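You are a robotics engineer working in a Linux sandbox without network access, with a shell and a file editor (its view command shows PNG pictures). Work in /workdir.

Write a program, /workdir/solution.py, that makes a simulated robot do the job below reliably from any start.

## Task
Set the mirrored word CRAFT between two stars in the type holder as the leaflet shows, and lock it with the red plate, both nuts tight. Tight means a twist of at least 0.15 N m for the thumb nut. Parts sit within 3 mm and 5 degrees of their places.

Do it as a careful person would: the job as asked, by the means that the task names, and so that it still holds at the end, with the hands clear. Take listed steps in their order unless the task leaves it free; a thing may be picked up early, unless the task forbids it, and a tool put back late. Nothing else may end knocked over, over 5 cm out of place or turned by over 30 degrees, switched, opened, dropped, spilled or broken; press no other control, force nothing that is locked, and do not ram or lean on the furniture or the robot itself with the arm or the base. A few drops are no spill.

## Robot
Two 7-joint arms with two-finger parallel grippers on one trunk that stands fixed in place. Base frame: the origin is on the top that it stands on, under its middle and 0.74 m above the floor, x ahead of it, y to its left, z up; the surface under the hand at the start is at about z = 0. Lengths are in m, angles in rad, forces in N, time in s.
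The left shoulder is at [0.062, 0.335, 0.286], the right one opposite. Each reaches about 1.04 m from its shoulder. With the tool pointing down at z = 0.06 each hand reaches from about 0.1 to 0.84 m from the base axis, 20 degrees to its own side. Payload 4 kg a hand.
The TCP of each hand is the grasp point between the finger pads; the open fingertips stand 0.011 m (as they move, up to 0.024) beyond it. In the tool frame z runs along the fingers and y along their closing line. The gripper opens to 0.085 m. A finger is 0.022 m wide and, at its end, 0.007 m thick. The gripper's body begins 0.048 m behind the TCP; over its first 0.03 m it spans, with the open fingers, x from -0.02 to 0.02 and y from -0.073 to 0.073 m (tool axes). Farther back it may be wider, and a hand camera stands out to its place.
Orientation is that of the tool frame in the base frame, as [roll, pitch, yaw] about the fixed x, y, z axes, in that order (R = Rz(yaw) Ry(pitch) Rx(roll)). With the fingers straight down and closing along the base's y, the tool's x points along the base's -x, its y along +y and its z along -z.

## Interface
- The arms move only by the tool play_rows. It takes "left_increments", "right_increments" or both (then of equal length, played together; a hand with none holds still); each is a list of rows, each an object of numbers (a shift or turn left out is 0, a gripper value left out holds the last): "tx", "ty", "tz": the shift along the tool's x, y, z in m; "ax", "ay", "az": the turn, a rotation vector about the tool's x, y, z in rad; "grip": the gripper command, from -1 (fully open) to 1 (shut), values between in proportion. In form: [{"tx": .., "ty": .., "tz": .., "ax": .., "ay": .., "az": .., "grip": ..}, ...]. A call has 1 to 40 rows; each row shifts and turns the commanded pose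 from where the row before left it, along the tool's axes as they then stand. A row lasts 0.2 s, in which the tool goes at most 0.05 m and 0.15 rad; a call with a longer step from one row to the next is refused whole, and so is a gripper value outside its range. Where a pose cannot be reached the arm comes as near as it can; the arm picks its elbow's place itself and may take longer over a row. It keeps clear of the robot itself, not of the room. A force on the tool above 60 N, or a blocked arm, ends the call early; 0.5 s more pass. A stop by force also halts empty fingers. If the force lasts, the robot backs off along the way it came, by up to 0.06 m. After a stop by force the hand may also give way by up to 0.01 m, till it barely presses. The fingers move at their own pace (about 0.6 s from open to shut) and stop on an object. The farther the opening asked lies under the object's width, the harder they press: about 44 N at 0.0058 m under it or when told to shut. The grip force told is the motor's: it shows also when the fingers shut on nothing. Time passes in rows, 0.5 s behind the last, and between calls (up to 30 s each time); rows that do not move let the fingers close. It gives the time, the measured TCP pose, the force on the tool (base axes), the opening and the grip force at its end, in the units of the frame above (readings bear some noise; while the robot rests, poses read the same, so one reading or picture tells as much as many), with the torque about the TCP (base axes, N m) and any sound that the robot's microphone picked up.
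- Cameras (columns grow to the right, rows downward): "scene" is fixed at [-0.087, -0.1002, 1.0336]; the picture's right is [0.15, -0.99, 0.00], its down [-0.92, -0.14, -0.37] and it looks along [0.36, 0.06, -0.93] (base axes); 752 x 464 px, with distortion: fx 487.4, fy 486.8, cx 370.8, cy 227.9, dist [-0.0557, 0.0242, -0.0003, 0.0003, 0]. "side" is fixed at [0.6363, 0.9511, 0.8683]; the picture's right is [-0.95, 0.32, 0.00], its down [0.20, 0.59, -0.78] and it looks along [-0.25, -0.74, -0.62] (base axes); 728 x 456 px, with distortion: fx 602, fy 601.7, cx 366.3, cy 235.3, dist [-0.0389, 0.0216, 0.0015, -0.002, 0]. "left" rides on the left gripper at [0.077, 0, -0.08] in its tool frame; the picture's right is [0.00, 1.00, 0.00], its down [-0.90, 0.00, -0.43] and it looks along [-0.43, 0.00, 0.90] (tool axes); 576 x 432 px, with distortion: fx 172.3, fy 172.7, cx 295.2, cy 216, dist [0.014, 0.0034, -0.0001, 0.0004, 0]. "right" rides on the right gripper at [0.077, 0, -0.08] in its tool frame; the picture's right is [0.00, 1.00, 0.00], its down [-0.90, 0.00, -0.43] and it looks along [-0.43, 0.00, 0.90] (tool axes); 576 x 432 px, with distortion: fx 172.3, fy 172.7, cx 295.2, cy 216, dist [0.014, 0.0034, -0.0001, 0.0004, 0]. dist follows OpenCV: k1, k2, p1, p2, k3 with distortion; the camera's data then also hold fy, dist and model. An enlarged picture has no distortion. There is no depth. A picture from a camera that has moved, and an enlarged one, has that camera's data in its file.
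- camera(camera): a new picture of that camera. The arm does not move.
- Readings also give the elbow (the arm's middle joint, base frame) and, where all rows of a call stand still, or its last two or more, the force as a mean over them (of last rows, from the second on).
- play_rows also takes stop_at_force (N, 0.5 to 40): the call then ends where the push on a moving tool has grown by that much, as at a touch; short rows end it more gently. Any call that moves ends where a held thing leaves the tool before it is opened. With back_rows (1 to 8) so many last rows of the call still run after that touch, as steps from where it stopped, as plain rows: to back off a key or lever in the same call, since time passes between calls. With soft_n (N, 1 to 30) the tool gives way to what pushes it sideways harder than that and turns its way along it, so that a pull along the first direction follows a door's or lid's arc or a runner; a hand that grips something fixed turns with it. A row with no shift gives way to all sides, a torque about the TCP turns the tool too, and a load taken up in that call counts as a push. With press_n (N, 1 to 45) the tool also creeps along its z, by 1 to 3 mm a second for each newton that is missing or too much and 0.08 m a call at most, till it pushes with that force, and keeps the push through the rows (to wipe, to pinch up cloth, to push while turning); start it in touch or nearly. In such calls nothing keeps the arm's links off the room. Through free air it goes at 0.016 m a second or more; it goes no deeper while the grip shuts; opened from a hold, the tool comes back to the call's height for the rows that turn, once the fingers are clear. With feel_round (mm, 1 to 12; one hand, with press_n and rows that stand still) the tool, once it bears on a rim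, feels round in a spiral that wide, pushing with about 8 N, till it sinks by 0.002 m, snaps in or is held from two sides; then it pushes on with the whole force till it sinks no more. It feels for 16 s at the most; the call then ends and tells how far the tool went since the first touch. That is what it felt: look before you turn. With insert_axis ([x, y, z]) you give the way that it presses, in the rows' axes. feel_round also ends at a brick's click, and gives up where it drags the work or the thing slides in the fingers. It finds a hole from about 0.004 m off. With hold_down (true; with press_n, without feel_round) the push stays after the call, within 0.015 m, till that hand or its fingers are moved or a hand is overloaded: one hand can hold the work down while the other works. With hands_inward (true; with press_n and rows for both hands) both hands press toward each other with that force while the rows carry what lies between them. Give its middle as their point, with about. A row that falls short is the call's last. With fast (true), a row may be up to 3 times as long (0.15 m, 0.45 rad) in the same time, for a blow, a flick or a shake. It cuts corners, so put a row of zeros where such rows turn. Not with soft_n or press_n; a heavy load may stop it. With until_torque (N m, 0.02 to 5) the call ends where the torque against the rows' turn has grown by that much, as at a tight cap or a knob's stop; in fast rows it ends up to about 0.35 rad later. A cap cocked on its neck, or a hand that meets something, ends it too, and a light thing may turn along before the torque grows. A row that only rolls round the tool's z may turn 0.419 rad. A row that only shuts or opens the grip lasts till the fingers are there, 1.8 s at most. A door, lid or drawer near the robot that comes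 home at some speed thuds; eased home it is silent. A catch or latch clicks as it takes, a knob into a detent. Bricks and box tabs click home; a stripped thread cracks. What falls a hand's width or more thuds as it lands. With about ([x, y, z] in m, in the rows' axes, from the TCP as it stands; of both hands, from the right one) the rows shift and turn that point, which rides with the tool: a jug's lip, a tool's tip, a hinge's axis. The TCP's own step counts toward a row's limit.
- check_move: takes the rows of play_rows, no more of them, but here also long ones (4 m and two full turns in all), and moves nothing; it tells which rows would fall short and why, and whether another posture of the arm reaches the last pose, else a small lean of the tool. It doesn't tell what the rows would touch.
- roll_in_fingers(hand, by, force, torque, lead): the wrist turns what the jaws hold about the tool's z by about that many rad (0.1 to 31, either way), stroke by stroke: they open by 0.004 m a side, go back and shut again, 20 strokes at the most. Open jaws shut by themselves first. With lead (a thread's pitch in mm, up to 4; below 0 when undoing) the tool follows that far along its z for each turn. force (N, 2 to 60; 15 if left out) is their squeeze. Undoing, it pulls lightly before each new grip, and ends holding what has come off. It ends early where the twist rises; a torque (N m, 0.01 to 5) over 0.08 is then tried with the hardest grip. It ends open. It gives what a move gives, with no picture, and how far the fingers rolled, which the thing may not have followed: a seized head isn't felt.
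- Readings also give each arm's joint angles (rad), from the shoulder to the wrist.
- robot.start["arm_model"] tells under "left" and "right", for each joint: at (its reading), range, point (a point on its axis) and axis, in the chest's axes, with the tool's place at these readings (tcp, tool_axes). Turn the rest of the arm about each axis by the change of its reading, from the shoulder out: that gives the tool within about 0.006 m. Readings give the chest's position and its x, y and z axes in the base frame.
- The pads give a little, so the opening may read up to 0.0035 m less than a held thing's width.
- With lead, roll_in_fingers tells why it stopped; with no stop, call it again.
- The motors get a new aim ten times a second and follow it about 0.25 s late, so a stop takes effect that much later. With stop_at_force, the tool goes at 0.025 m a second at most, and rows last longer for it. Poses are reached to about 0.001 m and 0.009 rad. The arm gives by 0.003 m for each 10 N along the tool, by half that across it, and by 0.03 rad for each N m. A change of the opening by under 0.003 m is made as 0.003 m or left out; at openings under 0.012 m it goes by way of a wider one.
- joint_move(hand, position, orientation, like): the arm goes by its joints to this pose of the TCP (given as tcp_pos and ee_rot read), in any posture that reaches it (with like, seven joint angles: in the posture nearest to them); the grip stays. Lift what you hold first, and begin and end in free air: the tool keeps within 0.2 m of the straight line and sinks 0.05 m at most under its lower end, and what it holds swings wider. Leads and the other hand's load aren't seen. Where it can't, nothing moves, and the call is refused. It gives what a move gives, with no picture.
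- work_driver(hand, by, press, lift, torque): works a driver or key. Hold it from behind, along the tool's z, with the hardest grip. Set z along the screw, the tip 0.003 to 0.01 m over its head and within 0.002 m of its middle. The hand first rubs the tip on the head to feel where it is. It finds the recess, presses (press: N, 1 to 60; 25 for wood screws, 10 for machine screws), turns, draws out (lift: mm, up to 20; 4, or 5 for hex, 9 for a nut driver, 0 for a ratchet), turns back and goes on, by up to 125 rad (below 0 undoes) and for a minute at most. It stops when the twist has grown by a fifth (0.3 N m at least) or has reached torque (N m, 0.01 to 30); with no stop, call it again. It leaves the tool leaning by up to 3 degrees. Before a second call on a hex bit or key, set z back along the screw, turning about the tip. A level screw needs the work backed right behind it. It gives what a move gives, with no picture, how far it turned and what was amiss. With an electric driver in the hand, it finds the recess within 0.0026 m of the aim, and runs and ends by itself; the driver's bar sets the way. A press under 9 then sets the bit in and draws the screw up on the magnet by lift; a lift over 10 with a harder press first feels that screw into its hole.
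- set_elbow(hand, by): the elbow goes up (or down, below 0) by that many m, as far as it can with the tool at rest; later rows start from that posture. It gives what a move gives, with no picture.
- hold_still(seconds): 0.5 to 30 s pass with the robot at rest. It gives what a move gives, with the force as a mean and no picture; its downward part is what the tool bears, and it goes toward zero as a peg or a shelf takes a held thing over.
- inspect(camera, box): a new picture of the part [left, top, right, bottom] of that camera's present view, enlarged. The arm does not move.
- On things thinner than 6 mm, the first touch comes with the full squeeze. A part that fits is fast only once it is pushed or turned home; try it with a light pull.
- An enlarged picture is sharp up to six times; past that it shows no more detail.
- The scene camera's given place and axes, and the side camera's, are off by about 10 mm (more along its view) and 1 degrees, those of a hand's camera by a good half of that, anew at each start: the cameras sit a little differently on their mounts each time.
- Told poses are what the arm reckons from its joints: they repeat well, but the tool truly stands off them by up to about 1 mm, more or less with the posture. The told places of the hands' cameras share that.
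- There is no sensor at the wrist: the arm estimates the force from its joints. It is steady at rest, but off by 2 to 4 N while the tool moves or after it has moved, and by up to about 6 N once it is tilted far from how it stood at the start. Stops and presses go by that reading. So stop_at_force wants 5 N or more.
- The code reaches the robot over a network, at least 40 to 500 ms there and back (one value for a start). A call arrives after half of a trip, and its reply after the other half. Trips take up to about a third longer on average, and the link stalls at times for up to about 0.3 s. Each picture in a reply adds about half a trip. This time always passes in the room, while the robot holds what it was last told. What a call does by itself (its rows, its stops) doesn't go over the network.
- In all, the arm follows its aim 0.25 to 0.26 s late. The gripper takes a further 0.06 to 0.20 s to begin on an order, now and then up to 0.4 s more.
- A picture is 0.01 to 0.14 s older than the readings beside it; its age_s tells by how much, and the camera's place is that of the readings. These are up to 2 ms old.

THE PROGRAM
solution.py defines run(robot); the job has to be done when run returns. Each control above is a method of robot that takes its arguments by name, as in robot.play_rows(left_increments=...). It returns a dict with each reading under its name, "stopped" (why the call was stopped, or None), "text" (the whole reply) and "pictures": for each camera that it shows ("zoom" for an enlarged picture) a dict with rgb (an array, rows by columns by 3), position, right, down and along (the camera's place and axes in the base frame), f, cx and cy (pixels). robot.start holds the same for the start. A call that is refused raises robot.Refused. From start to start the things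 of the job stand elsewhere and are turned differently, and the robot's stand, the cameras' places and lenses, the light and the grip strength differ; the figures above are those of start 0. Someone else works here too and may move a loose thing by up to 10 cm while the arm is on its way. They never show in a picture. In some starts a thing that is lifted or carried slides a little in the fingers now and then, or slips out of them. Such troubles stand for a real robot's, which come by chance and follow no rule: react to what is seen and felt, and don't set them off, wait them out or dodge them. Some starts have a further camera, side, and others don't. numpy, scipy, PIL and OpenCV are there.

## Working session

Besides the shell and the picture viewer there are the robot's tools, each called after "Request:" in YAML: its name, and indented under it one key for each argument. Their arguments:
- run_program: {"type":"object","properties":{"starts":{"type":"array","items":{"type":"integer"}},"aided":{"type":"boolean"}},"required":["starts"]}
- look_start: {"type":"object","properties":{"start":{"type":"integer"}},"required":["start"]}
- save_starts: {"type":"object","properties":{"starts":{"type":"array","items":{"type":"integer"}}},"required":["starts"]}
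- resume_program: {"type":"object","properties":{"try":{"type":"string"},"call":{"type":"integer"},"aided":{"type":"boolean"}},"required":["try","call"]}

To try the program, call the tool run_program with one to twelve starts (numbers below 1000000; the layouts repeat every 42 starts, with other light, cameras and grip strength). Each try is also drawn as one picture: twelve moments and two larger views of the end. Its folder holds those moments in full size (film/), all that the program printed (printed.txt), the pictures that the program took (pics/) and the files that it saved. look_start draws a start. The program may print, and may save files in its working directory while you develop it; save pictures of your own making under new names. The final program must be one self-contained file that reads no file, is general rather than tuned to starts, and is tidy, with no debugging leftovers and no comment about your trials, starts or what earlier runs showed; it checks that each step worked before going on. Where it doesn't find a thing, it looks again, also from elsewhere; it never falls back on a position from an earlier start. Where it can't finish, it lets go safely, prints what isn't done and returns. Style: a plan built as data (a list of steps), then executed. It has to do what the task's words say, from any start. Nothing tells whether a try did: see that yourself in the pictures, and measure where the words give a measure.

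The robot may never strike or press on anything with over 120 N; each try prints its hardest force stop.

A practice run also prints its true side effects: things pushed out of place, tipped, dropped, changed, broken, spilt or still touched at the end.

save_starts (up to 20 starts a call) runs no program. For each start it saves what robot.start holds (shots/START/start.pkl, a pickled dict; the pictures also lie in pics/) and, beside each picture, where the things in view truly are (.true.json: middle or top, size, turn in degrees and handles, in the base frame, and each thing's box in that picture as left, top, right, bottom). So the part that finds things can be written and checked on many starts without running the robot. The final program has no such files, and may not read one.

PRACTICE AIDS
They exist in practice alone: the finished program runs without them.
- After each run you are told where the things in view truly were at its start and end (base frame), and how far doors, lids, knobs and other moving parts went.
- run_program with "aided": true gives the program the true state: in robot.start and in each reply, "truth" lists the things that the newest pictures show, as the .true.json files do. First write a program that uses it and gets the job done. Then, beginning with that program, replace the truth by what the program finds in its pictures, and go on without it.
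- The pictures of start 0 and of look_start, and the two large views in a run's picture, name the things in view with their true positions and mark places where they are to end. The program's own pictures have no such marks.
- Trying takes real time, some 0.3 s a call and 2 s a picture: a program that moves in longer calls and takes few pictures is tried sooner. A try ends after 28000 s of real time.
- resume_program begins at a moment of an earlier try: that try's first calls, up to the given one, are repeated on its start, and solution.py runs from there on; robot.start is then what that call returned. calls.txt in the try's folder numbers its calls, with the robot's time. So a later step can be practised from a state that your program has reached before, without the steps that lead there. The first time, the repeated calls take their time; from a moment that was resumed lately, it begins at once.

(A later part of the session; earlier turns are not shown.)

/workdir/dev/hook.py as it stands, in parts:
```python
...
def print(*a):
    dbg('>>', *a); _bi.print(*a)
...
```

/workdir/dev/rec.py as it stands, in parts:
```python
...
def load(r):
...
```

Request:
run_program:
  starts: [1028,1035,1011,1037,1042,1043,1044,1045,1046,1047,1048,1049]

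```text
start 1028: the program ran to its end; ended at 867 s after 578 calls; force stops 0; side effects: none; picture: runs/042_start1028/film.png
truly, at the start (base frame, m): type holder middle [0.289, 0.085, 0.019], turned -89.0 degrees; star type block middle [0.139, 0.007, 0.014], turned 123.0 degrees; letter t type block middle [0.396, 0.47, 0.014], turned 88.0 degrees; letter f type block middle [0.128, 0.126, 0.014], turned -78.0 degrees; letter a type block middle [0.437, 0.271, 0.014], turned 121.0 degrees; letter r type block middle [0.421, 0.177, 0.014], turned 58.0 degrees; letter c type block middle [0.439, 0.123, 0.014], turned -65.0 degrees; star type block middle [0.364, 0.258, 0.014], turned 34.0 degrees; keeper plate middle [0.409, -0.096, 0.015], turned -75.0 degrees; thumb nut middle [0.076, 0.027, 0.006], turned -20.0 degrees; thumb nut middle [0.222, -0.033, 0.006], turned -96.0 degrees; plate rest middle [0.409, -0.096, 0.006], turned -75.0 degrees; leaflet middle [0.613, 0.238, 0.133], turned -79.0 degrees; letter l type block middle [0.34, 0.37, 0.014], turned -87.0 degrees; letter k type block middle [0.27, 0.31, 0.014], turned -93.0 degrees
truly, at the end (base frame, m): type holder middle [0.289, 0.085, 0.019], turned -89.0 degrees; star type block middle [0.289, 0.091, 0.026], turned -88.0 degrees; letter t type block middle [0.287, 0.186, 0.026], turned -89.0 degrees; letter f type block middle [0.287, 0.169, 0.026], turned -89.0 degrees; letter a type block middle [0.287, 0.149, 0.026], turned -89.0 degrees; letter r type block middle [0.288, 0.128, 0.026], turned -89.0 degrees; letter c type block middle [0.288, 0.109, 0.026], turned -88.0 degrees; star type block middle [0.286, 0.203, 0.026], turned -89.0 degrees; keeper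 plate middle [0.288, 0.146, 0.023], turned 91.0 degrees; thumb nut middle [0.29, 0.044, 0.032], turned -124.0 degrees; thumb nut middle [0.285, 0.248, 0.032], turned -123.0 degrees; letter l type block middle [0.34, 0.37, 0.014], turned -87.0 degrees; letter k type block middle [0.27, 0.31, 0.014], turned -93.0 degrees
Done: find the leaflet
Done: find the parts
Done: set block 1, *
Done: set block 2, T
Done: set block 3, F
Done: set block 4, A
Done: set block 5, R
Done: set block 6, C
Done: set block 7, *
Done: lay the plate on
Done: put a nut on the stud at the free end
Done: tighten the nut at the free end
Done: put a nut on the stud at the handle
Done: tighten the nut at the handle
Done: take the hands away
real time 959, sim 867, calls 578, pictures 121

start 1035: the program ran to its end; ended at 996 s after 567 calls; force stops 0; side effects: none; picture: runs/042_start1035/film.png
truly, at the start (base frame, m): type holder middle [0.328, -0.043, 0.019], turned -92.0 degrees; star type block middle [0.206, 0.226, 0.014], turned -109.0 degrees; letter t type block middle [0.586, 0.255, 0.014], turned 60.0 degrees; letter f type block middle [0.215, -0.07, 0.014], turned 173.0 degrees; letter a type block middle [0.256, 0.213, 0.014], turned 96.0 degrees; letter r type block middle [0.259, -0.098, 0.014], turned -60.0 degrees; letter c type block middle [0.398, -0.045, 0.014], turned 37.0 degrees; star type block middle [0.103, 0.224, 0.014], turned 155.0 degrees; keeper plate middle [0.429, -0.216, 0.015], turned -90.0 degrees; thumb nut middle [0.209, -0.126, 0.006], turned -154.0 degrees; thumb nut middle [0.279, -0.282, 0.006], turned -85.0 degrees; letter l type block middle [0.39, 0.27, 0.014], turned -87.0 degrees; letter k type block middle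 [0.32, 0.21, 0.014], turned -93.0 degrees; leaflet middle [0.621, -0.003, 0.133], turned -82.0 degrees; plate rest middle [0.429, -0.216, 0.006], turned -90.0 degrees
truly, at the end (base frame, m): type holder middle [0.328, -0.042, 0.019], turned -92.0 degrees; star type block middle [0.331, 0.076, 0.026], turned -92.0 degrees; letter t type block middle [0.33, 0.059, 0.026], turned -92.0 degrees; letter f type block middle [0.331, 0.041, 0.026], turned -92.0 degrees; letter a type block middle [0.33, 0.022, 0.026], turned -92.0 degrees; letter r type block middle [0.329, 0.001, 0.026], turned -92.0 degrees; letter c type block middle [0.328, -0.019, 0.026], turned -92.0 degrees; star type block middle [0.328, -0.038, 0.026], turned -91.0 degrees; keeper plate middle [0.329, 0.019, 0.023], turned 89.0 degrees; thumb nut middle [0.327, -0.083, 0.032], turned 99.0 degrees; thumb nut middle [0.333, 0.121, 0.032], turned 108.0 degrees; letter l type block middle [0.39, 0.27, 0.014], turned -87.0 degrees; letter k type block middle [0.32, 0.21, 0.014], turned -93.0 degrees
Done: find the leaflet
Done: find the parts
Done: set block 1, *
Done: set block 2, T
Done: set block 3, F
Done: set block 4, A
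Done: set block 5, R
Done: set block 6, C
Done: set block 7, *
Done: lay the plate on
Done: put a nut on the stud at the free end
Done: tighten the nut at the free end
Done: put a nut on the stud at the handle
Done: tighten the nut at the handle
Done: take the hands away
real time 987, sim 996, calls 567, pictures 119

start 1011: the program ran to its end; ended at 941 s after 580 calls; force stops 0; side effects: none; picture: runs/042_start1011/film.png
truly, at the start (base frame, m): type holder middle [0.27, 0.039, 0.019], turned -90.0 degrees; star type block middle [0.169, 0.368, 0.014], turned -159.0 degrees; letter t type block middle [0.43, 0.123, 0.014], turned -178.0 degrees; letter f type block middle [0.417, 0.225, 0.014], turned -160.0 degrees; letter a type block middle [0.139, 0.035, 0.014], turned -19.0 degrees; letter r type block middle [0.065, 0.072, 0.014], turned -74.0 degrees; letter c type block middle [0.223, 0.268, 0.014], turned -85.0 degrees; star type block middle [0.354, 0.08, 0.014], turned 178.0 degrees; keeper plate middle [0.379, -0.084, 0.015], turned -107.0 degrees; thumb nut middle [0.186, -0.004, 0.006], turned -84.0 degrees; thumb nut middle [0.286, -0.216, 0.006], turned -80.0 degrees; leaflet middle [0.589, 0.127, 0.133], turned -99.0 degrees; letter l type block middle [0.34, 0.37, 0.014], turned -87.0 degrees; plate rest middle [0.379, -0.084, 0.006], turned -107.0 degrees; letter k type block middle [0.27, 0.31, 0.014], turned -93.0 degrees
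truly, at the end (base frame, m): type holder middle [0.27, 0.04, 0.019], turned -90.0 degrees; star type block middle [0.271, 0.044, 0.026], turned -90.0 degrees; letter t type block middle [0.271, 0.141, 0.026], turned -90.0 degrees; letter f type block middle [0.27, 0.123, 0.026], turned -90.0 degrees; letter a type block middle [0.27, 0.104, 0.026], turned -90.0 degrees; letter r type block middle [0.27, 0.083, 0.026], turned -90.0 degrees; letter c type block middle [0.271, 0.063, 0.026], turned -90.0 degrees; star type block middle [0.27, 0.158, 0.026], turned -90.0 degrees; keeper plate middle [0.271, 0.101, 0.023], turned -90.0 degrees; thumb nut middle [0.271, 0.203, 0.032], turned -130.0 degrees; thumb nut middle [0.27, -0.001, 0.032], turned -37.0 degrees; letter l type block middle [0.34, 0.37, 0.014], turned -87.0 degrees; letter k type block middle [0.27, 0.31, 0.014], turned -93.0 degrees; washi tape middle [0.685, -0.55, 0.008], turned -79.0 degrees
Done: find the leaflet
Done: find the parts
Done: set block 1, *
Setback in 'set block 2, T': the right arm does not see the T where it was
Done: find the parts
Done: set block 2, T
Done: set block 3, F
Done: set block 4, A
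Done: set block 5, R
Done: set block 6, C
Done: set block 7, *
Done: lay the plate on
Done: put a nut on the stud at the free end
Done: tighten the nut at the free end
Done: put a nut on the stud at the handle
Done: tighten the nut at the handle
Done: take the hands away
real time 967, sim 940, calls 580, pictures 130

start 1037: the program ran to its end; ended at 948 s after 702 calls; force stops 0; side effects: none; picture: runs/042_start1037/film.png
truly, at the start (base frame, m): type holder middle [0.325, -0.113, 0.019], turned -92.0 degrees; star type block middle [0.182, -0.138, 0.014], turned -113.0 degrees; letter t type block middle [0.441, 0.318, 0.014], turned 178.0 degrees; letter f type block middle [0.253, 0.305, 0.014], turned -120.0 degrees; letter a type block middle [0.5, -0.087, 0.014], turned 154.0 degrees; letter r type block middle [0.179, 0.076, 0.014], turned 153.0 degrees; letter c type block middle [0.305, 0.117, 0.014], turned -108.0 degrees; star type block middle [0.527, 0.076, 0.014], turned -9.0 degrees; keeper plate middle [0.469, -0.236, 0.015], turned -120.0 degrees; thumb nut middle [0.237, -0.101, 0.006], turned 103.0 degrees; thumb nut middle [0.164, -0.288, 0.006], turned -69.0 degrees; letter l type block middle [0.39, 0.22, 0.014], turned -87.0 degrees; letter k type block middle [0.32, 0.16, 0.014], turned -93.0 degrees; plate rest middle [0.469, -0.236, 0.006], turned -120.0 degrees; leaflet middle [0.683, -0.092, 0.133], turned -87.0 degrees
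truly, at the end (base frame, m): type holder middle [0.325, -0.113, 0.019], turned -92.0 degrees; star type block middle [0.325, -0.108, 0.026], turned -92.0 degrees; letter t type block middle [0.328, -0.012, 0.026], turned -92.0 degrees; letter f type block middle [0.328, -0.029, 0.026], turned -92.0 degrees; letter a type block middle [0.327, -0.049, 0.026], turned -92.0 degrees; letter r type block middle [0.327, -0.07, 0.026], turned -92.0 degrees; letter c type block middle [0.326, -0.09, 0.026], turned -92.0 degrees; star type block middle [0.329, 0.005, 0.026], turned -92.0 degrees; keeper plate middle [0.327, -0.051, 0.023], turned 88.0 degrees; thumb nut middle [0.331, 0.05, 0.032], turned 0.0 degrees; thumb nut middle [0.324, -0.154, 0.032], turned -179.0 degrees; letter l type block middle [0.39, 0.22, 0.014], turned -87.0 degrees
Done: find the leaflet
Done: find the parts
Setback in 'set block 1, *': the * slipped out of the fingers
Done: find the parts
Done: set block 1, *
Setback in 'set block 2, T': the T slipped out of the fingers
Done: find the parts
Done: set block 2, T
Done: set block 3, F
Setback in 'set block 4, A': the A slipped out of the fingers
Done: find the parts
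Setback in 'stand up what has fallen': the A slipped out of the fingers
Done: find the parts
Done: set block 4, A
Done: set block 5, R
Done: set block 6, C
Done: set block 7, *
Done: lay the plate on
Done: put a nut on the stud at the free end
Done: tighten the nut at the free end
Done: put a nut on the stud at the handle
Done: tighten the nut at the handle
Done: take the hands away
real time 1018, sim 948, calls 702, pictures 159

start 1042: the program ran to its end; ended at 1096 s after 766 calls; force stops 0; side effects: none; picture: runs/042_start1042/film.png
truly, at the start (base frame, m): type holder middle [0.291, -0.021, 0.019], turned -93.0 degrees; star type block middle [0.189, 0.076, 0.014], turned 81.0 degrees; letter t type block middle [0.016, 0.163, 0.014], turned -149.0 degrees; letter f type block middle [0.096, 0.181, 0.014], turned -81.0 degrees; letter a type block middle [0.18, -0.045, 0.014], turned 105.0 degrees; letter r type block middle [0.438, 0.314, 0.014], turned -37.0 degrees; letter c type block middle [0.185, 0.505, 0.014], turned -19.0 degrees; star type block middle [0.235, 0.447, 0.014], turned 71.0 degrees; keeper plate middle [0.38, -0.123, 0.015], turned -88.0 degrees; thumb nut middle [0.128, -0.052, 0.006], turned 67.0 degrees; thumb nut middle [0.115, -0.209, 0.006], turned 36.0 degrees; leaflet middle [0.554, -0.002, 0.133], turned -94.0 degrees; plate rest middle [0.38, -0.123, 0.006], turned -88.0 degrees; letter l type block middle [0.34, 0.32, 0.014], turned -87.0 degrees; letter k type block middle [0.27, 0.26, 0.014], turned -93.0 degrees
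truly, at the end (base frame, m): type holder middle [0.292, -0.019, 0.019], turned -93.0 degrees; star type block middle [0.297, 0.099, 0.026], turned -93.0 degrees; letter t type block middle [0.296, 0.082, 0.026], turned -93.0 degrees; letter f type block middle [0.295, 0.065, 0.026], turned -93.0 degrees; letter a type block middle [0.295, 0.045, 0.026], turned -93.0 degrees; letter r type block middle [0.294, 0.024, 0.026], turned -93.0 degrees; letter c type block middle [0.293, 0.005, 0.026], turned -93.0 degrees; star type block middle [0.292, -0.013, 0.026], turned -93.0 degrees; keeper plate middle [0.295, 0.043, 0.023], turned -92.0 degrees; thumb nut middle [0.29, -0.06, 0.032], turned 47.0 degrees; thumb nut middle [0.299, 0.144, 0.032], turned -13.0 degrees; letter l type block middle [0.34, 0.32, 0.014], turned -87.0 degrees; letter k type block middle [0.27, 0.26, 0.014], turned -93.0 degrees; washi tape middle [0.685, -0.6, 0.008], turned -79.0 degrees
Done: find the leaflet
Done: find the parts
Setback in 'set block 1, *': the * slipped out of the fingers
Done: find the parts
Done: set block 1, *
Setback in 'set block 2, T': the left arm finds no free way
Done: find the parts
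Done: set block 2, T
Done: set block 3, F
Done: set block 4, A
Setback in 'set block 5, R': the R slipped out of the fingers
Done: find the parts
Done: stand up what has fallen
Done: find the parts
Done: set block 5, R
Done: set block 6, C
Done: set block 7, *
Done: lay the plate on
Done: put a nut on the stud at the free end
Done: tighten the nut at the free end
Done: put a nut on the stud at the handle
Done: tighten the nut at the handle
Done: take the hands away
real time 1169, sim 1096, calls 766, pictures 161

start 1043: the program ran to its end; ended at 895 s after 547 calls; force stops 0; side effects: none; picture: runs/042_start1043/film.png
truly, at the start (base frame, m): type holder middle [0.32, -0.061, 0.019], turned -90.0 degrees; star type block middle [0.547, 0.226, 0.014], turned 127.0 degrees; letter t type block middle [0.468, 0.264, 0.014], turned 178.0 degrees; letter f type block middle [0.429, -0.008, 0.014], turned 99.0 degrees; letter a type block middle [0.337, 0.282, 0.014], turned 34.0 degrees; letter r type block middle [0.188, 0.034, 0.014], turned -90.0 degrees; letter c type block middle [0.257, -0.012, 0.014], turned 69.0 degrees; star type block middle [0.508, 0.393, 0.014], turned -63.0 degrees; keeper plate middle [0.457, -0.163, 0.015], turned -56.0 degrees; thumb nut middle [0.179, -0.133, 0.006], turned 61.0 degrees; thumb nut middle [0.241, -0.286, 0.006], turned -109.0 degrees; plate rest middle [0.457, -0.163, 0.006], turned -56.0 degrees; letter l type block middle [0.39, 0.27, 0.014], turned -87.0 degrees; leaflet middle [0.687, -0.025, 0.133], turned -90.0 degrees; letter k type block middle [0.32, 0.21, 0.014], turned -93.0 degrees
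truly, at the end (base frame, m): type holder middle [0.32, -0.061, 0.019], turned -90.0 degrees; star type block middle [0.321, -0.056, 0.026], turned -90.0 degrees; letter t type block middle [0.32, 0.04, 0.026], turned -90.0 degrees; letter f type block middle [0.321, 0.022, 0.026], turned -90.0 degrees; letter a type block middle [0.321, 0.003, 0.026], turned -90.0 degrees; letter r type block middle [0.321, -0.018, 0.026], turned -90.0 degrees; letter c type block middle [0.32, -0.038, 0.026], turned -90.0 degrees; star type block middle [0.32, 0.057, 0.026], turned -90.0 degrees; keeper plate middle [0.32, 0.0, 0.023], turned -90.0 degrees; thumb nut middle [0.32, -0.102, 0.032], turned -48.0 degrees; thumb nut middle [0.32, 0.102, 0.032], turned 113.0 degrees; letter l type block middle [0.39, 0.27, 0.014], turned -87.0 degrees; letter k type block middle [0.32, 0.21, 0.014], turned -93.0 degrees
Done: find the leaflet
Done: find the parts
Setback in 'set block 1, *': the left arm does not see the * where it was
Done: find the parts
Done: set block 1, *
Done: set block 2, T
Done: set block 3, F
Done: set block 4, A
Done: set block 5, R
Done: set block 6, C
Done: set block 7, *
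Done: lay the plate on
Done: put a nut on the stud at the free end
Done: tighten the nut at the free end
Done: put a nut on the stud at the handle
Done: tighten the nut at the handle
Done: take the hands away
real time 946, sim 895, calls 547, pictures 129

start 1044: the program ran to its end; ended at 880 s after 618 calls; force stops 0; side effects: none; picture: runs/042_start1044/film.png
truly, at the start (base frame, m): type holder middle [0.348, -0.145, 0.019], turned -90.0 degrees; star type block middle [0.172, 0.319, 0.014], turned -134.0 degrees; letter t type block middle [0.466, -0.002, 0.014], turned -140.0 degrees; letter f type block middle [0.293, 0.075, 0.014], turned 130.0 degrees; letter a type block middle [0.235, -0.109, 0.014], turned -109.0 degrees; letter r type block middle [0.184, -0.024, 0.014], turned -146.0 degrees; letter c type block middle [0.286, -0.031, 0.014], turned 75.0 degrees; star type block middle [0.377, 0.164, 0.014], turned -63.0 degrees; keeper plate middle [0.476, -0.259, 0.015], turned -83.0 degrees; thumb nut middle [0.129, -0.083, 0.006], turned -28.0 degrees; thumb nut middle [0.125, -0.275, 0.006], turned 138.0 degrees; leaflet middle [0.649, 0.073, 0.133], turned -85.0 degrees; plate rest middle [0.476, -0.259, 0.006], turned -83.0 degrees; eraser middle [0.72, -0.55, 0.006], turned -104.0 degrees; letter l type block middle [0.39, 0.22, 0.014], turned -87.0 degrees; letter k type block middle [0.32, 0.16, 0.014], turned -93.0 degrees
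truly, at the end (base frame, m): type holder middle [0.348, -0.147, 0.019], turned -89.0 degrees; star type block middle [0.348, -0.143, 0.026], turned -89.0 degrees; letter t type block middle [0.347, -0.046, 0.026], turned -89.0 degrees; letter f type block middle [0.348, -0.064, 0.026], turned -89.0 degrees; letter a type block middle [0.347, -0.083, 0.026], turned -90.0 degrees; letter r type block middle [0.347, -0.104, 0.026], turned -90.0 degrees; letter c type block middle [0.348, -0.124, 0.026], turned -89.0 degrees; star type block middle [0.347, -0.029, 0.026], turned -89.0 degrees; keeper plate middle [0.347, -0.087, 0.023], turned 91.0 degrees; thumb nut middle [0.346, 0.016, 0.032], turned -10.0 degrees; thumb nut middle [0.348, -0.188, 0.032], turned 39.0 degrees; plate rest middle [0.476, -0.259, 0.006], turned -83.0 degrees; letter l type block middle [0.39, 0.22, 0.014], turned -87.0 degrees
Done: find the leaflet
Done: find the parts
Done: set block 1, *
Done: set block 2, T
Done: set block 3, F
Setback in 'set block 4, A': the left arm did not close its fingers on the A
Done: find the parts
Done: set block 4, A
Done: set block 5, R
Done: set block 6, C
Done: set block 7, *
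Done: lay the plate on
Done: put a nut on the stud at the free end
Done: tighten the nut at the free end
Done: put a nut on the stud at the handle
Done: tighten the nut at the handle
Done: take the hands away
real time 968, sim 880, calls 618, pictures 132

start 1045: the program ran to its end; ended at 780 s after 576 calls; force stops 0; side effects: none; picture: runs/042_start1045/film.png
truly, at the start (base frame, m): type holder middle [0.313, -0.079, 0.019], turned -90.0 degrees; star type block middle [0.122, 0.049, 0.014], turned 76.0 degrees; letter t type block middle [0.284, 0.32, 0.014], turned -97.0 degrees; letter f type block middle [0.341, 0.16, 0.014], turned 118.0 degrees; letter a type block middle [0.539, 0.253, 0.014], turned -127.0 degrees; letter r type block middle [0.215, -0.059, 0.014], turned 21.0 degrees; letter c type block middle [0.249, 0.197, 0.014], turned 24.0 degrees; star type block middle [0.404, 0.039, 0.014], turned -43.0 degrees; keeper plate middle [0.425, -0.165, 0.015], turned -85.0 degrees; thumb nut middle [0.236, -0.16, 0.006], turned -126.0 degrees; thumb nut middle [0.139, -0.271, 0.006], turned -116.0 degrees; letter l type block middle [0.39, 0.27, 0.014], turned -87.0 degrees; leaflet middle [0.654, -0.033, 0.133], turned -104.0 degrees; plate rest middle [0.425, -0.165, 0.006], turned -85.0 degrees; letter k type block middle [0.32, 0.21, 0.014], turned -93.0 degrees
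truly, at the end (base frame, m): type holder middle [0.314, -0.078, 0.019], turned -90.0 degrees; star type block middle [0.314, -0.073, 0.026], turned -89.0 degrees; letter t type block middle [0.313, 0.023, 0.026], turned -89.0 degrees; letter f type block middle [0.313, 0.005, 0.026], turned -89.0 degrees; letter a type block middle [0.313, -0.014, 0.026], turned -89.0 degrees; letter r type block middle [0.314, -0.036, 0.026], turned -89.0 degrees; letter c type block middle [0.314, -0.055, 0.026], turned -90.0 degrees; star type block middle [0.313, 0.04, 0.026], turned -89.0 degrees; keeper plate middle [0.313, -0.017, 0.023], turned 91.0 degrees; thumb nut middle [0.313, 0.085, 0.032], turned 69.0 degrees; thumb nut middle [0.314, -0.119, 0.032], turned -98.0 degrees; letter l type block middle [0.39, 0.27, 0.014], turned -87.0 degrees; letter k type block middle [0.32, 0.21, 0.014], turned -93.0 degrees
Done: find the leaflet
Done: find the parts
Done: set block 1, *
Done: set block 2, T
Done: set block 3, F
Done: set block 4, A
Done: set block 5, R
Done: set block 6, C
Done: set block 7, *
Done: lay the plate on
Done: put a nut on the stud at the free end
Done: tighten the nut at the free end
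Setback in 'put a nut on the stud at the handle': the nut slipped out of the fingers
Done: find the parts
Done: put a nut on the stud at the handle
Done: tighten the nut at the handle
Done: take the hands away
real time 851, sim 780, calls 576, pictures 124

start 1046: the program ran to its end; ended at 905 s after 619 calls; force stops 0; side effects: none; picture: runs/042_start1046/film.png
truly, at the start (base frame, m): type holder middle [0.411, -0.032, 0.019], turned 176.0 degrees; star type block middle [0.726, -0.163, 0.014], turned 172.0 degrees; letter t type block middle [0.553, 0.125, 0.014], turned -72.0 degrees; letter f type block middle [0.576, 0.06, 0.014], turned -173.0 degrees; letter a type block middle [0.649, 0.087, 0.014], turned 129.0 degrees; letter r type block middle [0.607, -0.153, 0.014], turned -40.0 degrees; letter c type block middle [0.764, 0.001, 0.014], turned 109.0 degrees; star type block middle [0.519, -0.162, 0.014], turned 64.0 degrees; keeper plate middle [0.286, -0.131, 0.015], turned 178.0 degrees; thumb nut middle [0.477, 0.111, 0.006], turned -154.0 degrees; thumb nut middle [0.252, 0.047, 0.006], turned -165.0 degrees; leaflet middle [0.443, -0.337, 0.133], turned 165.0 degrees; letter k type block middle [0.71, -0.02, 0.014], turned 177.0 degrees; plate rest middle [0.286, -0.131, 0.006], turned 178.0 degrees; letter l type block middle [0.77, -0.09, 0.014], turned -177.0 degrees
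truly, at the end (base frame, m): type holder middle [0.411, -0.032, 0.019], turned 176.0 degrees; star type block middle [0.528, -0.039, 0.026], turned 176.0 degrees; letter t type block middle [0.511, -0.038, 0.026], turned 176.0 degrees; letter f type block middle [0.494, -0.037, 0.026], turned 176.0 degrees; letter a type block middle [0.474, -0.036, 0.026], turned 176.0 degrees; letter r type block middle [0.453, -0.034, 0.026], turned 176.0 degrees; letter c type block middle [0.433, -0.033, 0.026], turned 176.0 degrees; star type block middle [0.415, -0.032, 0.026], turned 176.0 degrees; keeper plate middle [0.472, -0.036, 0.023], turned -3.0 degrees; thumb nut middle [0.573, -0.042, 0.032], turned 44.0 degrees; thumb nut middle [0.37, -0.029, 0.032], turned 60.0 degrees; leaflet middle [0.443, -0.337, 0.133], turned 165.0 degrees; plate rest middle [0.286, -0.131, 0.006], turned 178.0 degrees
Done: find the leaflet
Done: find the parts
Done: set block 1, *
Done: set block 2, T
Done: set block 3, F
Done: set block 4, A
Done: set block 5, R
Done: set block 6, C
Done: set block 7, *
Done: lay the plate on
Done: put a nut on the stud at the free end
Done: tighten the nut at the free end
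Done: put a nut on the stud at the handle
Done: tighten the nut at the handle
Done: take the hands away
real time 958, sim 904, calls 619, pictures 120

start 1047: the program ran to its end; ended at 961 s after 619 calls; force stops 0; side effects: none; picture: runs/042_start1047/film.png
truly, at the start (base frame, m): type holder middle [0.342, -0.187, 0.019], turned -94.0 degrees; star type block middle [0.221, -0.075, 0.014], turned -126.0 degrees; letter t type block middle [0.443, 0.099, 0.014], turned 30.0 degrees; letter f type block middle [0.271, 0.091, 0.014], turned 95.0 degrees; letter a type block middle [0.421, 0.243, 0.014], turned -175.0 degrees; letter r type block middle [0.392, 0.041, 0.014], turned 93.0 degrees; letter c type block middle [0.448, -0.048, 0.014], turned 160.0 degrees; star type block middle [0.203, -0.016, 0.014], turned 93.0 degrees; keeper plate middle [0.468, -0.243, 0.015], turned -97.0 degrees; thumb nut middle [0.235, -0.278, 0.006], turned 8.0 degrees; thumb nut middle [0.271, -0.428, 0.006], turned -111.0 degrees; letter k type block middle [0.32, 0.11, 0.014], turned -93.0 degrees; letter l type block middle [0.39, 0.17, 0.014], turned -87.0 degrees; leaflet middle [0.685, -0.04, 0.133], turned -91.0 degrees; plate rest middle [0.468, -0.243, 0.006], turned -97.0 degrees
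truly, at the end (base frame, m): type holder middle [0.342, -0.187, 0.019], turned -94.0 degrees; star type block middle [0.352, -0.069, 0.026], turned -94.0 degrees; letter t type block middle [0.35, -0.086, 0.026], turned -94.0 degrees; letter f type block middle [0.349, -0.104, 0.026], turned -94.0 degrees; letter a type block middle [0.348, -0.123, 0.026], turned -94.0 degrees; letter r type block middle [0.346, -0.144, 0.026], turned -94.0 degrees; letter c type block middle [0.344, -0.164, 0.026], turned -94.0 degrees; star type block middle [0.343, -0.181, 0.026], turned -95.0 degrees; keeper plate middle [0.348, -0.126, 0.023], turned 86.0 degrees; thumb nut middle [0.355, -0.025, 0.032], turned -107.0 degrees; thumb nut middle [0.339, -0.228, 0.032], turned 154.0 degrees
Done: find the leaflet
Done: find the parts
Done: set block 1, *
Done: set block 2, T
Done: set block 3, F
Done: set block 4, A
Done: set block 5, R
Done: set block 6, C
Done: set block 7, *
Done: lay the plate on
Done: put a nut on the stud at the free end
Done: tighten the nut at the free end
Setback in 'put a nut on the stud at the handle': the nut slipped out of the fingers
Done: find the parts
Done: put a nut on the stud at the handle
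Done: tighten the nut at the handle
Done: take the hands away
real time 1016, sim 961, calls 619, pictures 136

start 1048: the program ran to its end; ended at 761 s after 547 calls; force stops 0; side effects: none; picture: runs/042_start1048/film.png
truly, at the start (base frame, m): type holder middle [0.362, -0.085, 0.019], turned 4.0 degrees; star type block middle [0.4, 0.41, 0.014], turned 99.0 degrees; letter t type block middle [0.451, 0.233, 0.014], turned -80.0 degrees; letter f type block middle [0.414, 0.026, 0.014], turned -64.0 degrees; letter a type block middle [0.244, 0.318, 0.014], turned 104.0 degrees; letter r type block middle [0.179, 0.067, 0.014], turned -83.0 degrees; letter c type block middle [0.488, 0.166, 0.014], turned -52.0 degrees; star type block middle [0.337, 0.05, 0.014], turned 7.0 degrees; keeper plate middle [0.35, -0.333, 0.015], turned -59.0 degrees; thumb nut middle [0.185, -0.161, 0.006], turned 57.0 degrees; thumb nut middle [0.127, -0.221, 0.006], turned -108.0 degrees; letter l type block middle [0.39, 0.22, 0.014], turned -87.0 degrees; letter k type block middle [0.32, 0.16, 0.014], turned -93.0 degrees; leaflet middle [0.674, 0.037, 0.133], turned -93.0 degrees; plate rest middle [0.35, -0.333, 0.006], turned -59.0 degrees
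truly, at the end (base frame, m): type holder middle [0.362, -0.084, 0.019], turned 4.0 degrees; star type block middle [0.357, -0.084, 0.026], turned 4.0 degrees; letter t type block middle [0.261, -0.091, 0.026], turned 4.0 degrees; letter f type block middle [0.278, -0.09, 0.026], turned 4.0 degrees; letter a type block middle [0.298, -0.088, 0.026], turned 4.0 degrees; letter r type block middle [0.319, -0.087, 0.026], turned 4.0 degrees; letter c type block middle [0.338, -0.086, 0.026], turned 4.0 degrees; star type block middle [0.244, -0.092, 0.026], turned 4.0 degrees; keeper plate middle [0.301, -0.088, 0.023], turned 4.0 degrees; thumb nut middle [0.199, -0.096, 0.032], turned 50.0 degrees; thumb nut middle [0.403, -0.081, 0.032], turned -120.0 degrees; plate rest middle [0.35, -0.333, 0.006], turned -59.0 degrees; letter l type block middle [0.39, 0.22, 0.014], turned -87.0 degrees
Done: find the leaflet
Done: find the parts
Setback in 'set block 1, *': the right arm does not see the * where it was
Done: find the parts
Done: set block 1, *
Done: set block 2, T
Done: set block 3, F
Done: set block 4, A
Done: set block 5, R
Done: set block 6, C
Done: set block 7, *
Done: lay the plate on
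Done: put a nut on the stud at the free end
Done: tighten the nut at the free end
Done: put a nut on the stud at the handle
Done: tighten the nut at the handle
Done: take the hands away
real time 846, sim 761, calls 547, pictures 128

start 1049: the program ran to its end; ended at 1080 s after 722 calls; force stops 0; side effects: none; picture: runs/042_start1049/film.png
truly, at the start (base frame, m): type holder middle [0.322, 0.03, 0.019], turned 81.0 degrees; star type block middle [0.461, 0.19, 0.014], turned -84.0 degrees; letter t type block middle [0.341, 0.365, 0.014], turned 22.0 degrees; letter f type block middle [0.136, 0.113, 0.014], turned 162.0 degrees; letter a type block middle [0.479, 0.469, 0.014], turned -151.0 degrees; letter r type block middle [0.167, 0.269, 0.014], turned 134.0 degrees; letter c type block middle [0.224, 0.065, 0.014], turned 92.0 degrees; star type block middle [0.448, 0.035, 0.014], turned 136.0 degrees; keeper plate middle [0.457, -0.12, 0.015], turned -90.0 degrees; thumb nut middle [0.175, -0.03, 0.006], turned -97.0 degrees; thumb nut middle [0.143, -0.186, 0.006], turned 169.0 degrees; plate rest middle [0.457, -0.12, 0.006], turned -90.0 degrees; letter l type block middle [0.39, 0.32, 0.014], turned -87.0 degrees; letter k type block middle [0.32, 0.26, 0.014], turned -93.0 degrees; leaflet middle [0.654, 0.159, 0.133], turned -102.0 degrees
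truly, at the end (base frame, m): type holder middle [0.322, 0.03, 0.019], turned 81.0 degrees; star type block middle [0.321, 0.024, 0.026], turned 81.0 degrees; letter t type block middle [0.306, -0.07, 0.026], turned 81.0 degrees; letter f type block middle [0.309, -0.053, 0.026], turned 81.0 degrees; letter a type block middle [0.312, -0.034, 0.026], turned 81.0 degrees; letter r type block middle [0.315, -0.013, 0.026], turned 81.0 degrees; letter c type block middle [0.318, 0.006, 0.026], turned 81.0 degrees; star type block middle [0.302, -0.087, 0.026], turned 81.0 degrees; keeper plate middle [0.312, -0.031, 0.023], turned 81.0 degrees; thumb nut middle [0.328, 0.07, 0.032], turned 178.0 degrees; thumb nut middle [0.296, -0.131, 0.032], turned 3.0 degrees; letter l type block middle [0.39, 0.32, 0.014], turned -87.0 degrees; letter k type block middle [0.32, 0.26, 0.014], turned -93.0 degrees
Done: find the leaflet
Done: find the parts
Done: set block 1, *
Done: set block 2, T
Setback in 'set block 3, F': the right arm did not close its fingers on the F
Done: find the parts
Done: set block 3, F
Done: set block 4, A
Done: set block 5, R
Done: set block 6, C
Done: set block 7, *
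Setback in 'lay the plate on': the plate slipped out of the fingers
Done: find the parts
Done: lay the plate on
Done: put a nut on the stud at the free end
Done: tighten the nut at the free end
Setback in 'put a nut on the stud at the handle': the nut slipped out of the fingers
Done: find the parts
Setback in 'put a nut on the stud at the handle': the nut slipped out of the fingers
Done: find the parts
Done: put a nut on the stud at the handle
Done: tighten the nut at the handle
Done: take the hands away
real time 1097, sim 1080, calls 722, pictures 164
```

```bash
cd /workdir/dev; grep -B12 -A3 'finds no free way' ../runs/042_start1042/dbg.txt | cut -c1-230; grep -h SOUND ../runs/042*/dbg.txt | cut -c18- | sed 's/[0-9.]\+/N/g' | sort | uniq -c; grep -c lift_elbow ../runs/042*/dbg.txt | tr '\n' ' '; python3 - <<'E'
import pickle,glob
for d in sorted(glob.glob('/workdir/runs/042_*')):
    st,log=pickle.load(open(d+'/log.pkl','rb')); out=[]
    for i,(n,k,c) in enumerate(log):
        if n=='roll_in_fingers' and 'torque asked' in (c['stopped'] or ''):
            s=k['hand']; seq=[x[2] for x in log[i:i+12] if x[0]=='play_rows']
            j=next(j for j,x in enumerate(seq) if x[s+'_grip_width']<0.026)
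            tz=[x[s+'_wrist_torque'][2] for x in seq[j-1:j+6] ]
            out.append('%s rolled %.1f tz %s'%(s[0],c['fingers rolled'],tz))
    print(d[-4:],*out,sep=' | ')
E
```

```text
[160  53 225.4] straight False (296.4 93.0 48.2|87.7) err [-0.41 -0.42 -0.28|-0.8 0.5 -1.0] F [-2.4, -1.6, 0.2] 
[161  53 226.6] grip 34.1 -> 34.0 
[162  53 228.0] straight False (296.2 92.7 98.4|87.7) err [0.39 0.65 -0.48|-0.4 2.2 -0.5] F [-0.5, -1.4, -0.9] 
[164  53 229.5] travel right (291.8 -2.1 140.0|87.7) err [0.39 -0.00 -0.30|-1.6 -0.0 -0.0] j [ 0.82  0.44 -0.18  1.91  0.1   0.8   0.48] 
[167  56 229.5] fit sup 0.78 n [(27, 27), (40, 40), (33, 33)] (293.7 39.7 -0.8|-92.7) d[0.18 0.25 -0.78|0.7 -1.2 0.2] 
[167  56 229.5] fit sup 1.00 n [(20, 20), (0, 0), (0, 0)] (296.6 96.7 12.0|-92.4) d[-0.09 0.26 0.00|0.0 0.0 4.2] 
[167  56 229.5] measure_holder True (293.7 39.7 0.0|-92.7) seats *(-57.1 0.3 12.0|0.2) 
[167  56 229.5] >> Done: set block 1, *
[167  56 229.5] STEP 5 at call 167
[167  56 229.5] choose T (17.5 162.7 0.0|-148.8) left final False q [ 0.32 -2.21  0.04 -0.39 -0.56 -0.  ] goal (180.0 150.0 0.0|-90.0) 
[170  56 237.3] travel right (283.8 -612.0 200.0|-51.6) err [0.61 -0.44 -1.40|-1.6 2.0 1.0] j [-0.35  0.28  0.69  1.96 -0.22  0.97  0.24] (4.3s)
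[171  56 239.2] grip 34.0 -> 34.0 
[171  56 239.2] >> Setback in 'set block 2, T': the left arm finds no free way
[171  56 239.2] STEP 101 at call 171
[173  56 260.2] travel left (230.0 666.6 220.0|-45.8) err [0.19 -0.43 0.80|1.6 -3.0 1.0] j [-0.87  0.26  0.29  1.87 -0.08  1.02  2.  ] (10.6s)
[174  57 260.2] find_leaflet 0.15 (239.0 515.3 0.0|-91.7) 
      2 OUND heard: thud
../runs/042_start1011/dbg.txt:2 ../runs/042_start1028/dbg.txt:5 ../runs/042_start1035/dbg.txt:2 ../runs/042_start1037/dbg.txt:3 ../runs/042_start1042/dbg.txt:3 ../runs/042_start1043/dbg.txt:2 ../runs/042_start1044/dbg.txt:4 ../runs/042_start1045/dbg.txt:3 ../runs/042_start1046/dbg.txt:4 ../runs/042_start1047/dbg.txt:3 ../runs/042_start1048/dbg.txt:4 ../runs/042_start1049/dbg.txt:1 1011 | r rolled 2.0 tz [-0.04, -0.06, -0.14, -0.05, -0.09, -0.09, 0.07] | l rolled 1.9 tz [-0.15, -0.21, 0.31, -0.1, -0.27, -0.26, 0.03]
1028 | r rolled 0.0 tz [-0.03, -0.11, 0.3, -0.01, -0.16, -0.17, 0.02] | r rolled 0.0 tz [-0.07, -0.13, 0.18, -0.06, -0.12, -0.12, 0.08]
1035 | l rolled 1.5 tz [-0.25, -0.26, -0.08, -0.27, -0.29, -0.28, -0.2] | l rolled 0.1 tz [-0.13, 0.09, 0.26, 0.04, -0.19, -0.18, -0.07]
1037 | l rolled 1.9 tz [-0.15, -0.13, -0.1, -0.06, 0.04, 0.03, 0.01] | l rolled 0.0 tz [-0.18, -0.33, 0.46, 0.07, -0.07, -0.08, -0.05]
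1042 | r rolled 1.9 tz [-0.01, 0.11, 0.08, -0.03, -0.23, -0.22, -0.09] | l rolled 1.9 tz [0.12, 0.35, 0.48, 0.15, 0.01, 0.01, -0.04]
1043 | l rolled 0.0 tz [0.24, 0.28, 0.11, 0.03, 0.14, 0.15, 0.2] | l rolled 0.2 tz [-0.01, -0.03, -0.09, -0.04, 0.2, 0.2, 0.23]
1044 | l rolled 2.2 tz [0.12, 0.23, 0.24, 0.1, 0.09, 0.16, 0.13] | l rolled 0.2 tz [0.04, 0.15, 0.37, 0.13, 0.02, 0.02, 0.1]
1045 | l rolled 1.6 tz [0.14, 0.35, 0.06, -0.04, 0.08, 0.08, 0.06] | l rolled 1.9 tz [0.16, 0.22, 0.09, 0.02, 0.02, 0.04, 0.11]
1046 | l rolled 1.9 tz [0.11, 0.03, -0.05, -0.12, -0.08, -0.07, 0.04] | r rolled 0.2 tz [0.02, -0.09, 0.36, 0.1, -0.01, -0.03, 0.11]
1047 | l rolled 0.2 tz [0.05, 0.14, 0.19, 0.06, -0.04, 0.11, 0.25] | l rolled 1.9 tz [0.14, 0.31, 0.22, 0.03, 0.06, 0.05, 0.23]
1048 | l rolled 0.2 tz [0.02, 0.04, 0.06, -0.05, -0.03, -0.09, 0.16] | l rolled 1.9 tz [0.09, 0.23, 0.23, 0.12, -0.01, 0.04, -0.04]
1049 | l rolled 1.2 tz [-0.11, -0.17, 0.04, 0.1, 0.01, 0.01, 0.06] | l rolled 1.9 tz [0.0, -0.09, 0.14, 0.03, -0.09, -0.09, 0.13]
```

```bash
cd /workdir; ls; ls dev dev/bak; cat dev/build.sh; wc -l dev/p*.py; mkdir -p dev/bak/042; cp dev/p[0-4]_*.py dev/bak/042/
```

```text
dev
pics
runs
shots
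solution.py
start0
v
dev:
bak
build.sh
cal1.py
d.sh
e1.py
e10.py
e11.py
e12.py
e13.py
e14.py
e2.py
e3.py
e4.py
e5.py
e6.py
e7.py
e8.py
e9.py
ed.py
hook.py
lg.py
m.py
meas.py
mont.py
p0_models.py
p1_vision.py
p2_arm.py
p3_cell.py
p4_job.py
pm.py
rec.py
res.sh
sf.py
ss.py
summ.py
t1.py
t10.py
t11.py
t12.py
t13.py
t14.py
t15.py
t16.py
t17.py
t18.py
t19.py
t2.py
t20.py
t21.py
t22.py
t23.py
t24.py
t25.py
t26.py
t27.py
t28.py
t29.py
t3.py
t30.py
t31.py
t32.py
t33.py
t34.py
t35.py
t36.py
t4.py
t5.py
t6.py
t7.py
t8.py
t8.txt
t9.py
t_avg.py
t_mask.py
t_wide.py
tint.py
tr.py
x1.py
xd.py
xe.py
xlib.py
xr.py
xs.py

dev/bak:
029
035
038
040
p0_models.py
p1_vision.py
p2_arm.py
p3_cell.py
p4_job.py
solution_023.py
solution_024.py
solution_029.py
#!/bin/bash
# build.sh [extra files]: solution.py = parts + extras
cd /workdir/dev; cat p0_models.py p1_vision.py p2_arm.py p3_cell.py p4_job.py "$@" > ../solution.py; python3 -m py_compile ../solution.py; rm -rf ../__pycache__; wc -l ../solution.py
   309 dev/p0_models.py
   326 dev/p1_vision.py
   306 dev/p2_arm.py
   500 dev/p3_cell.py
   661 dev/p4_job.py
     8 dev/pm.py
  2110 total
```

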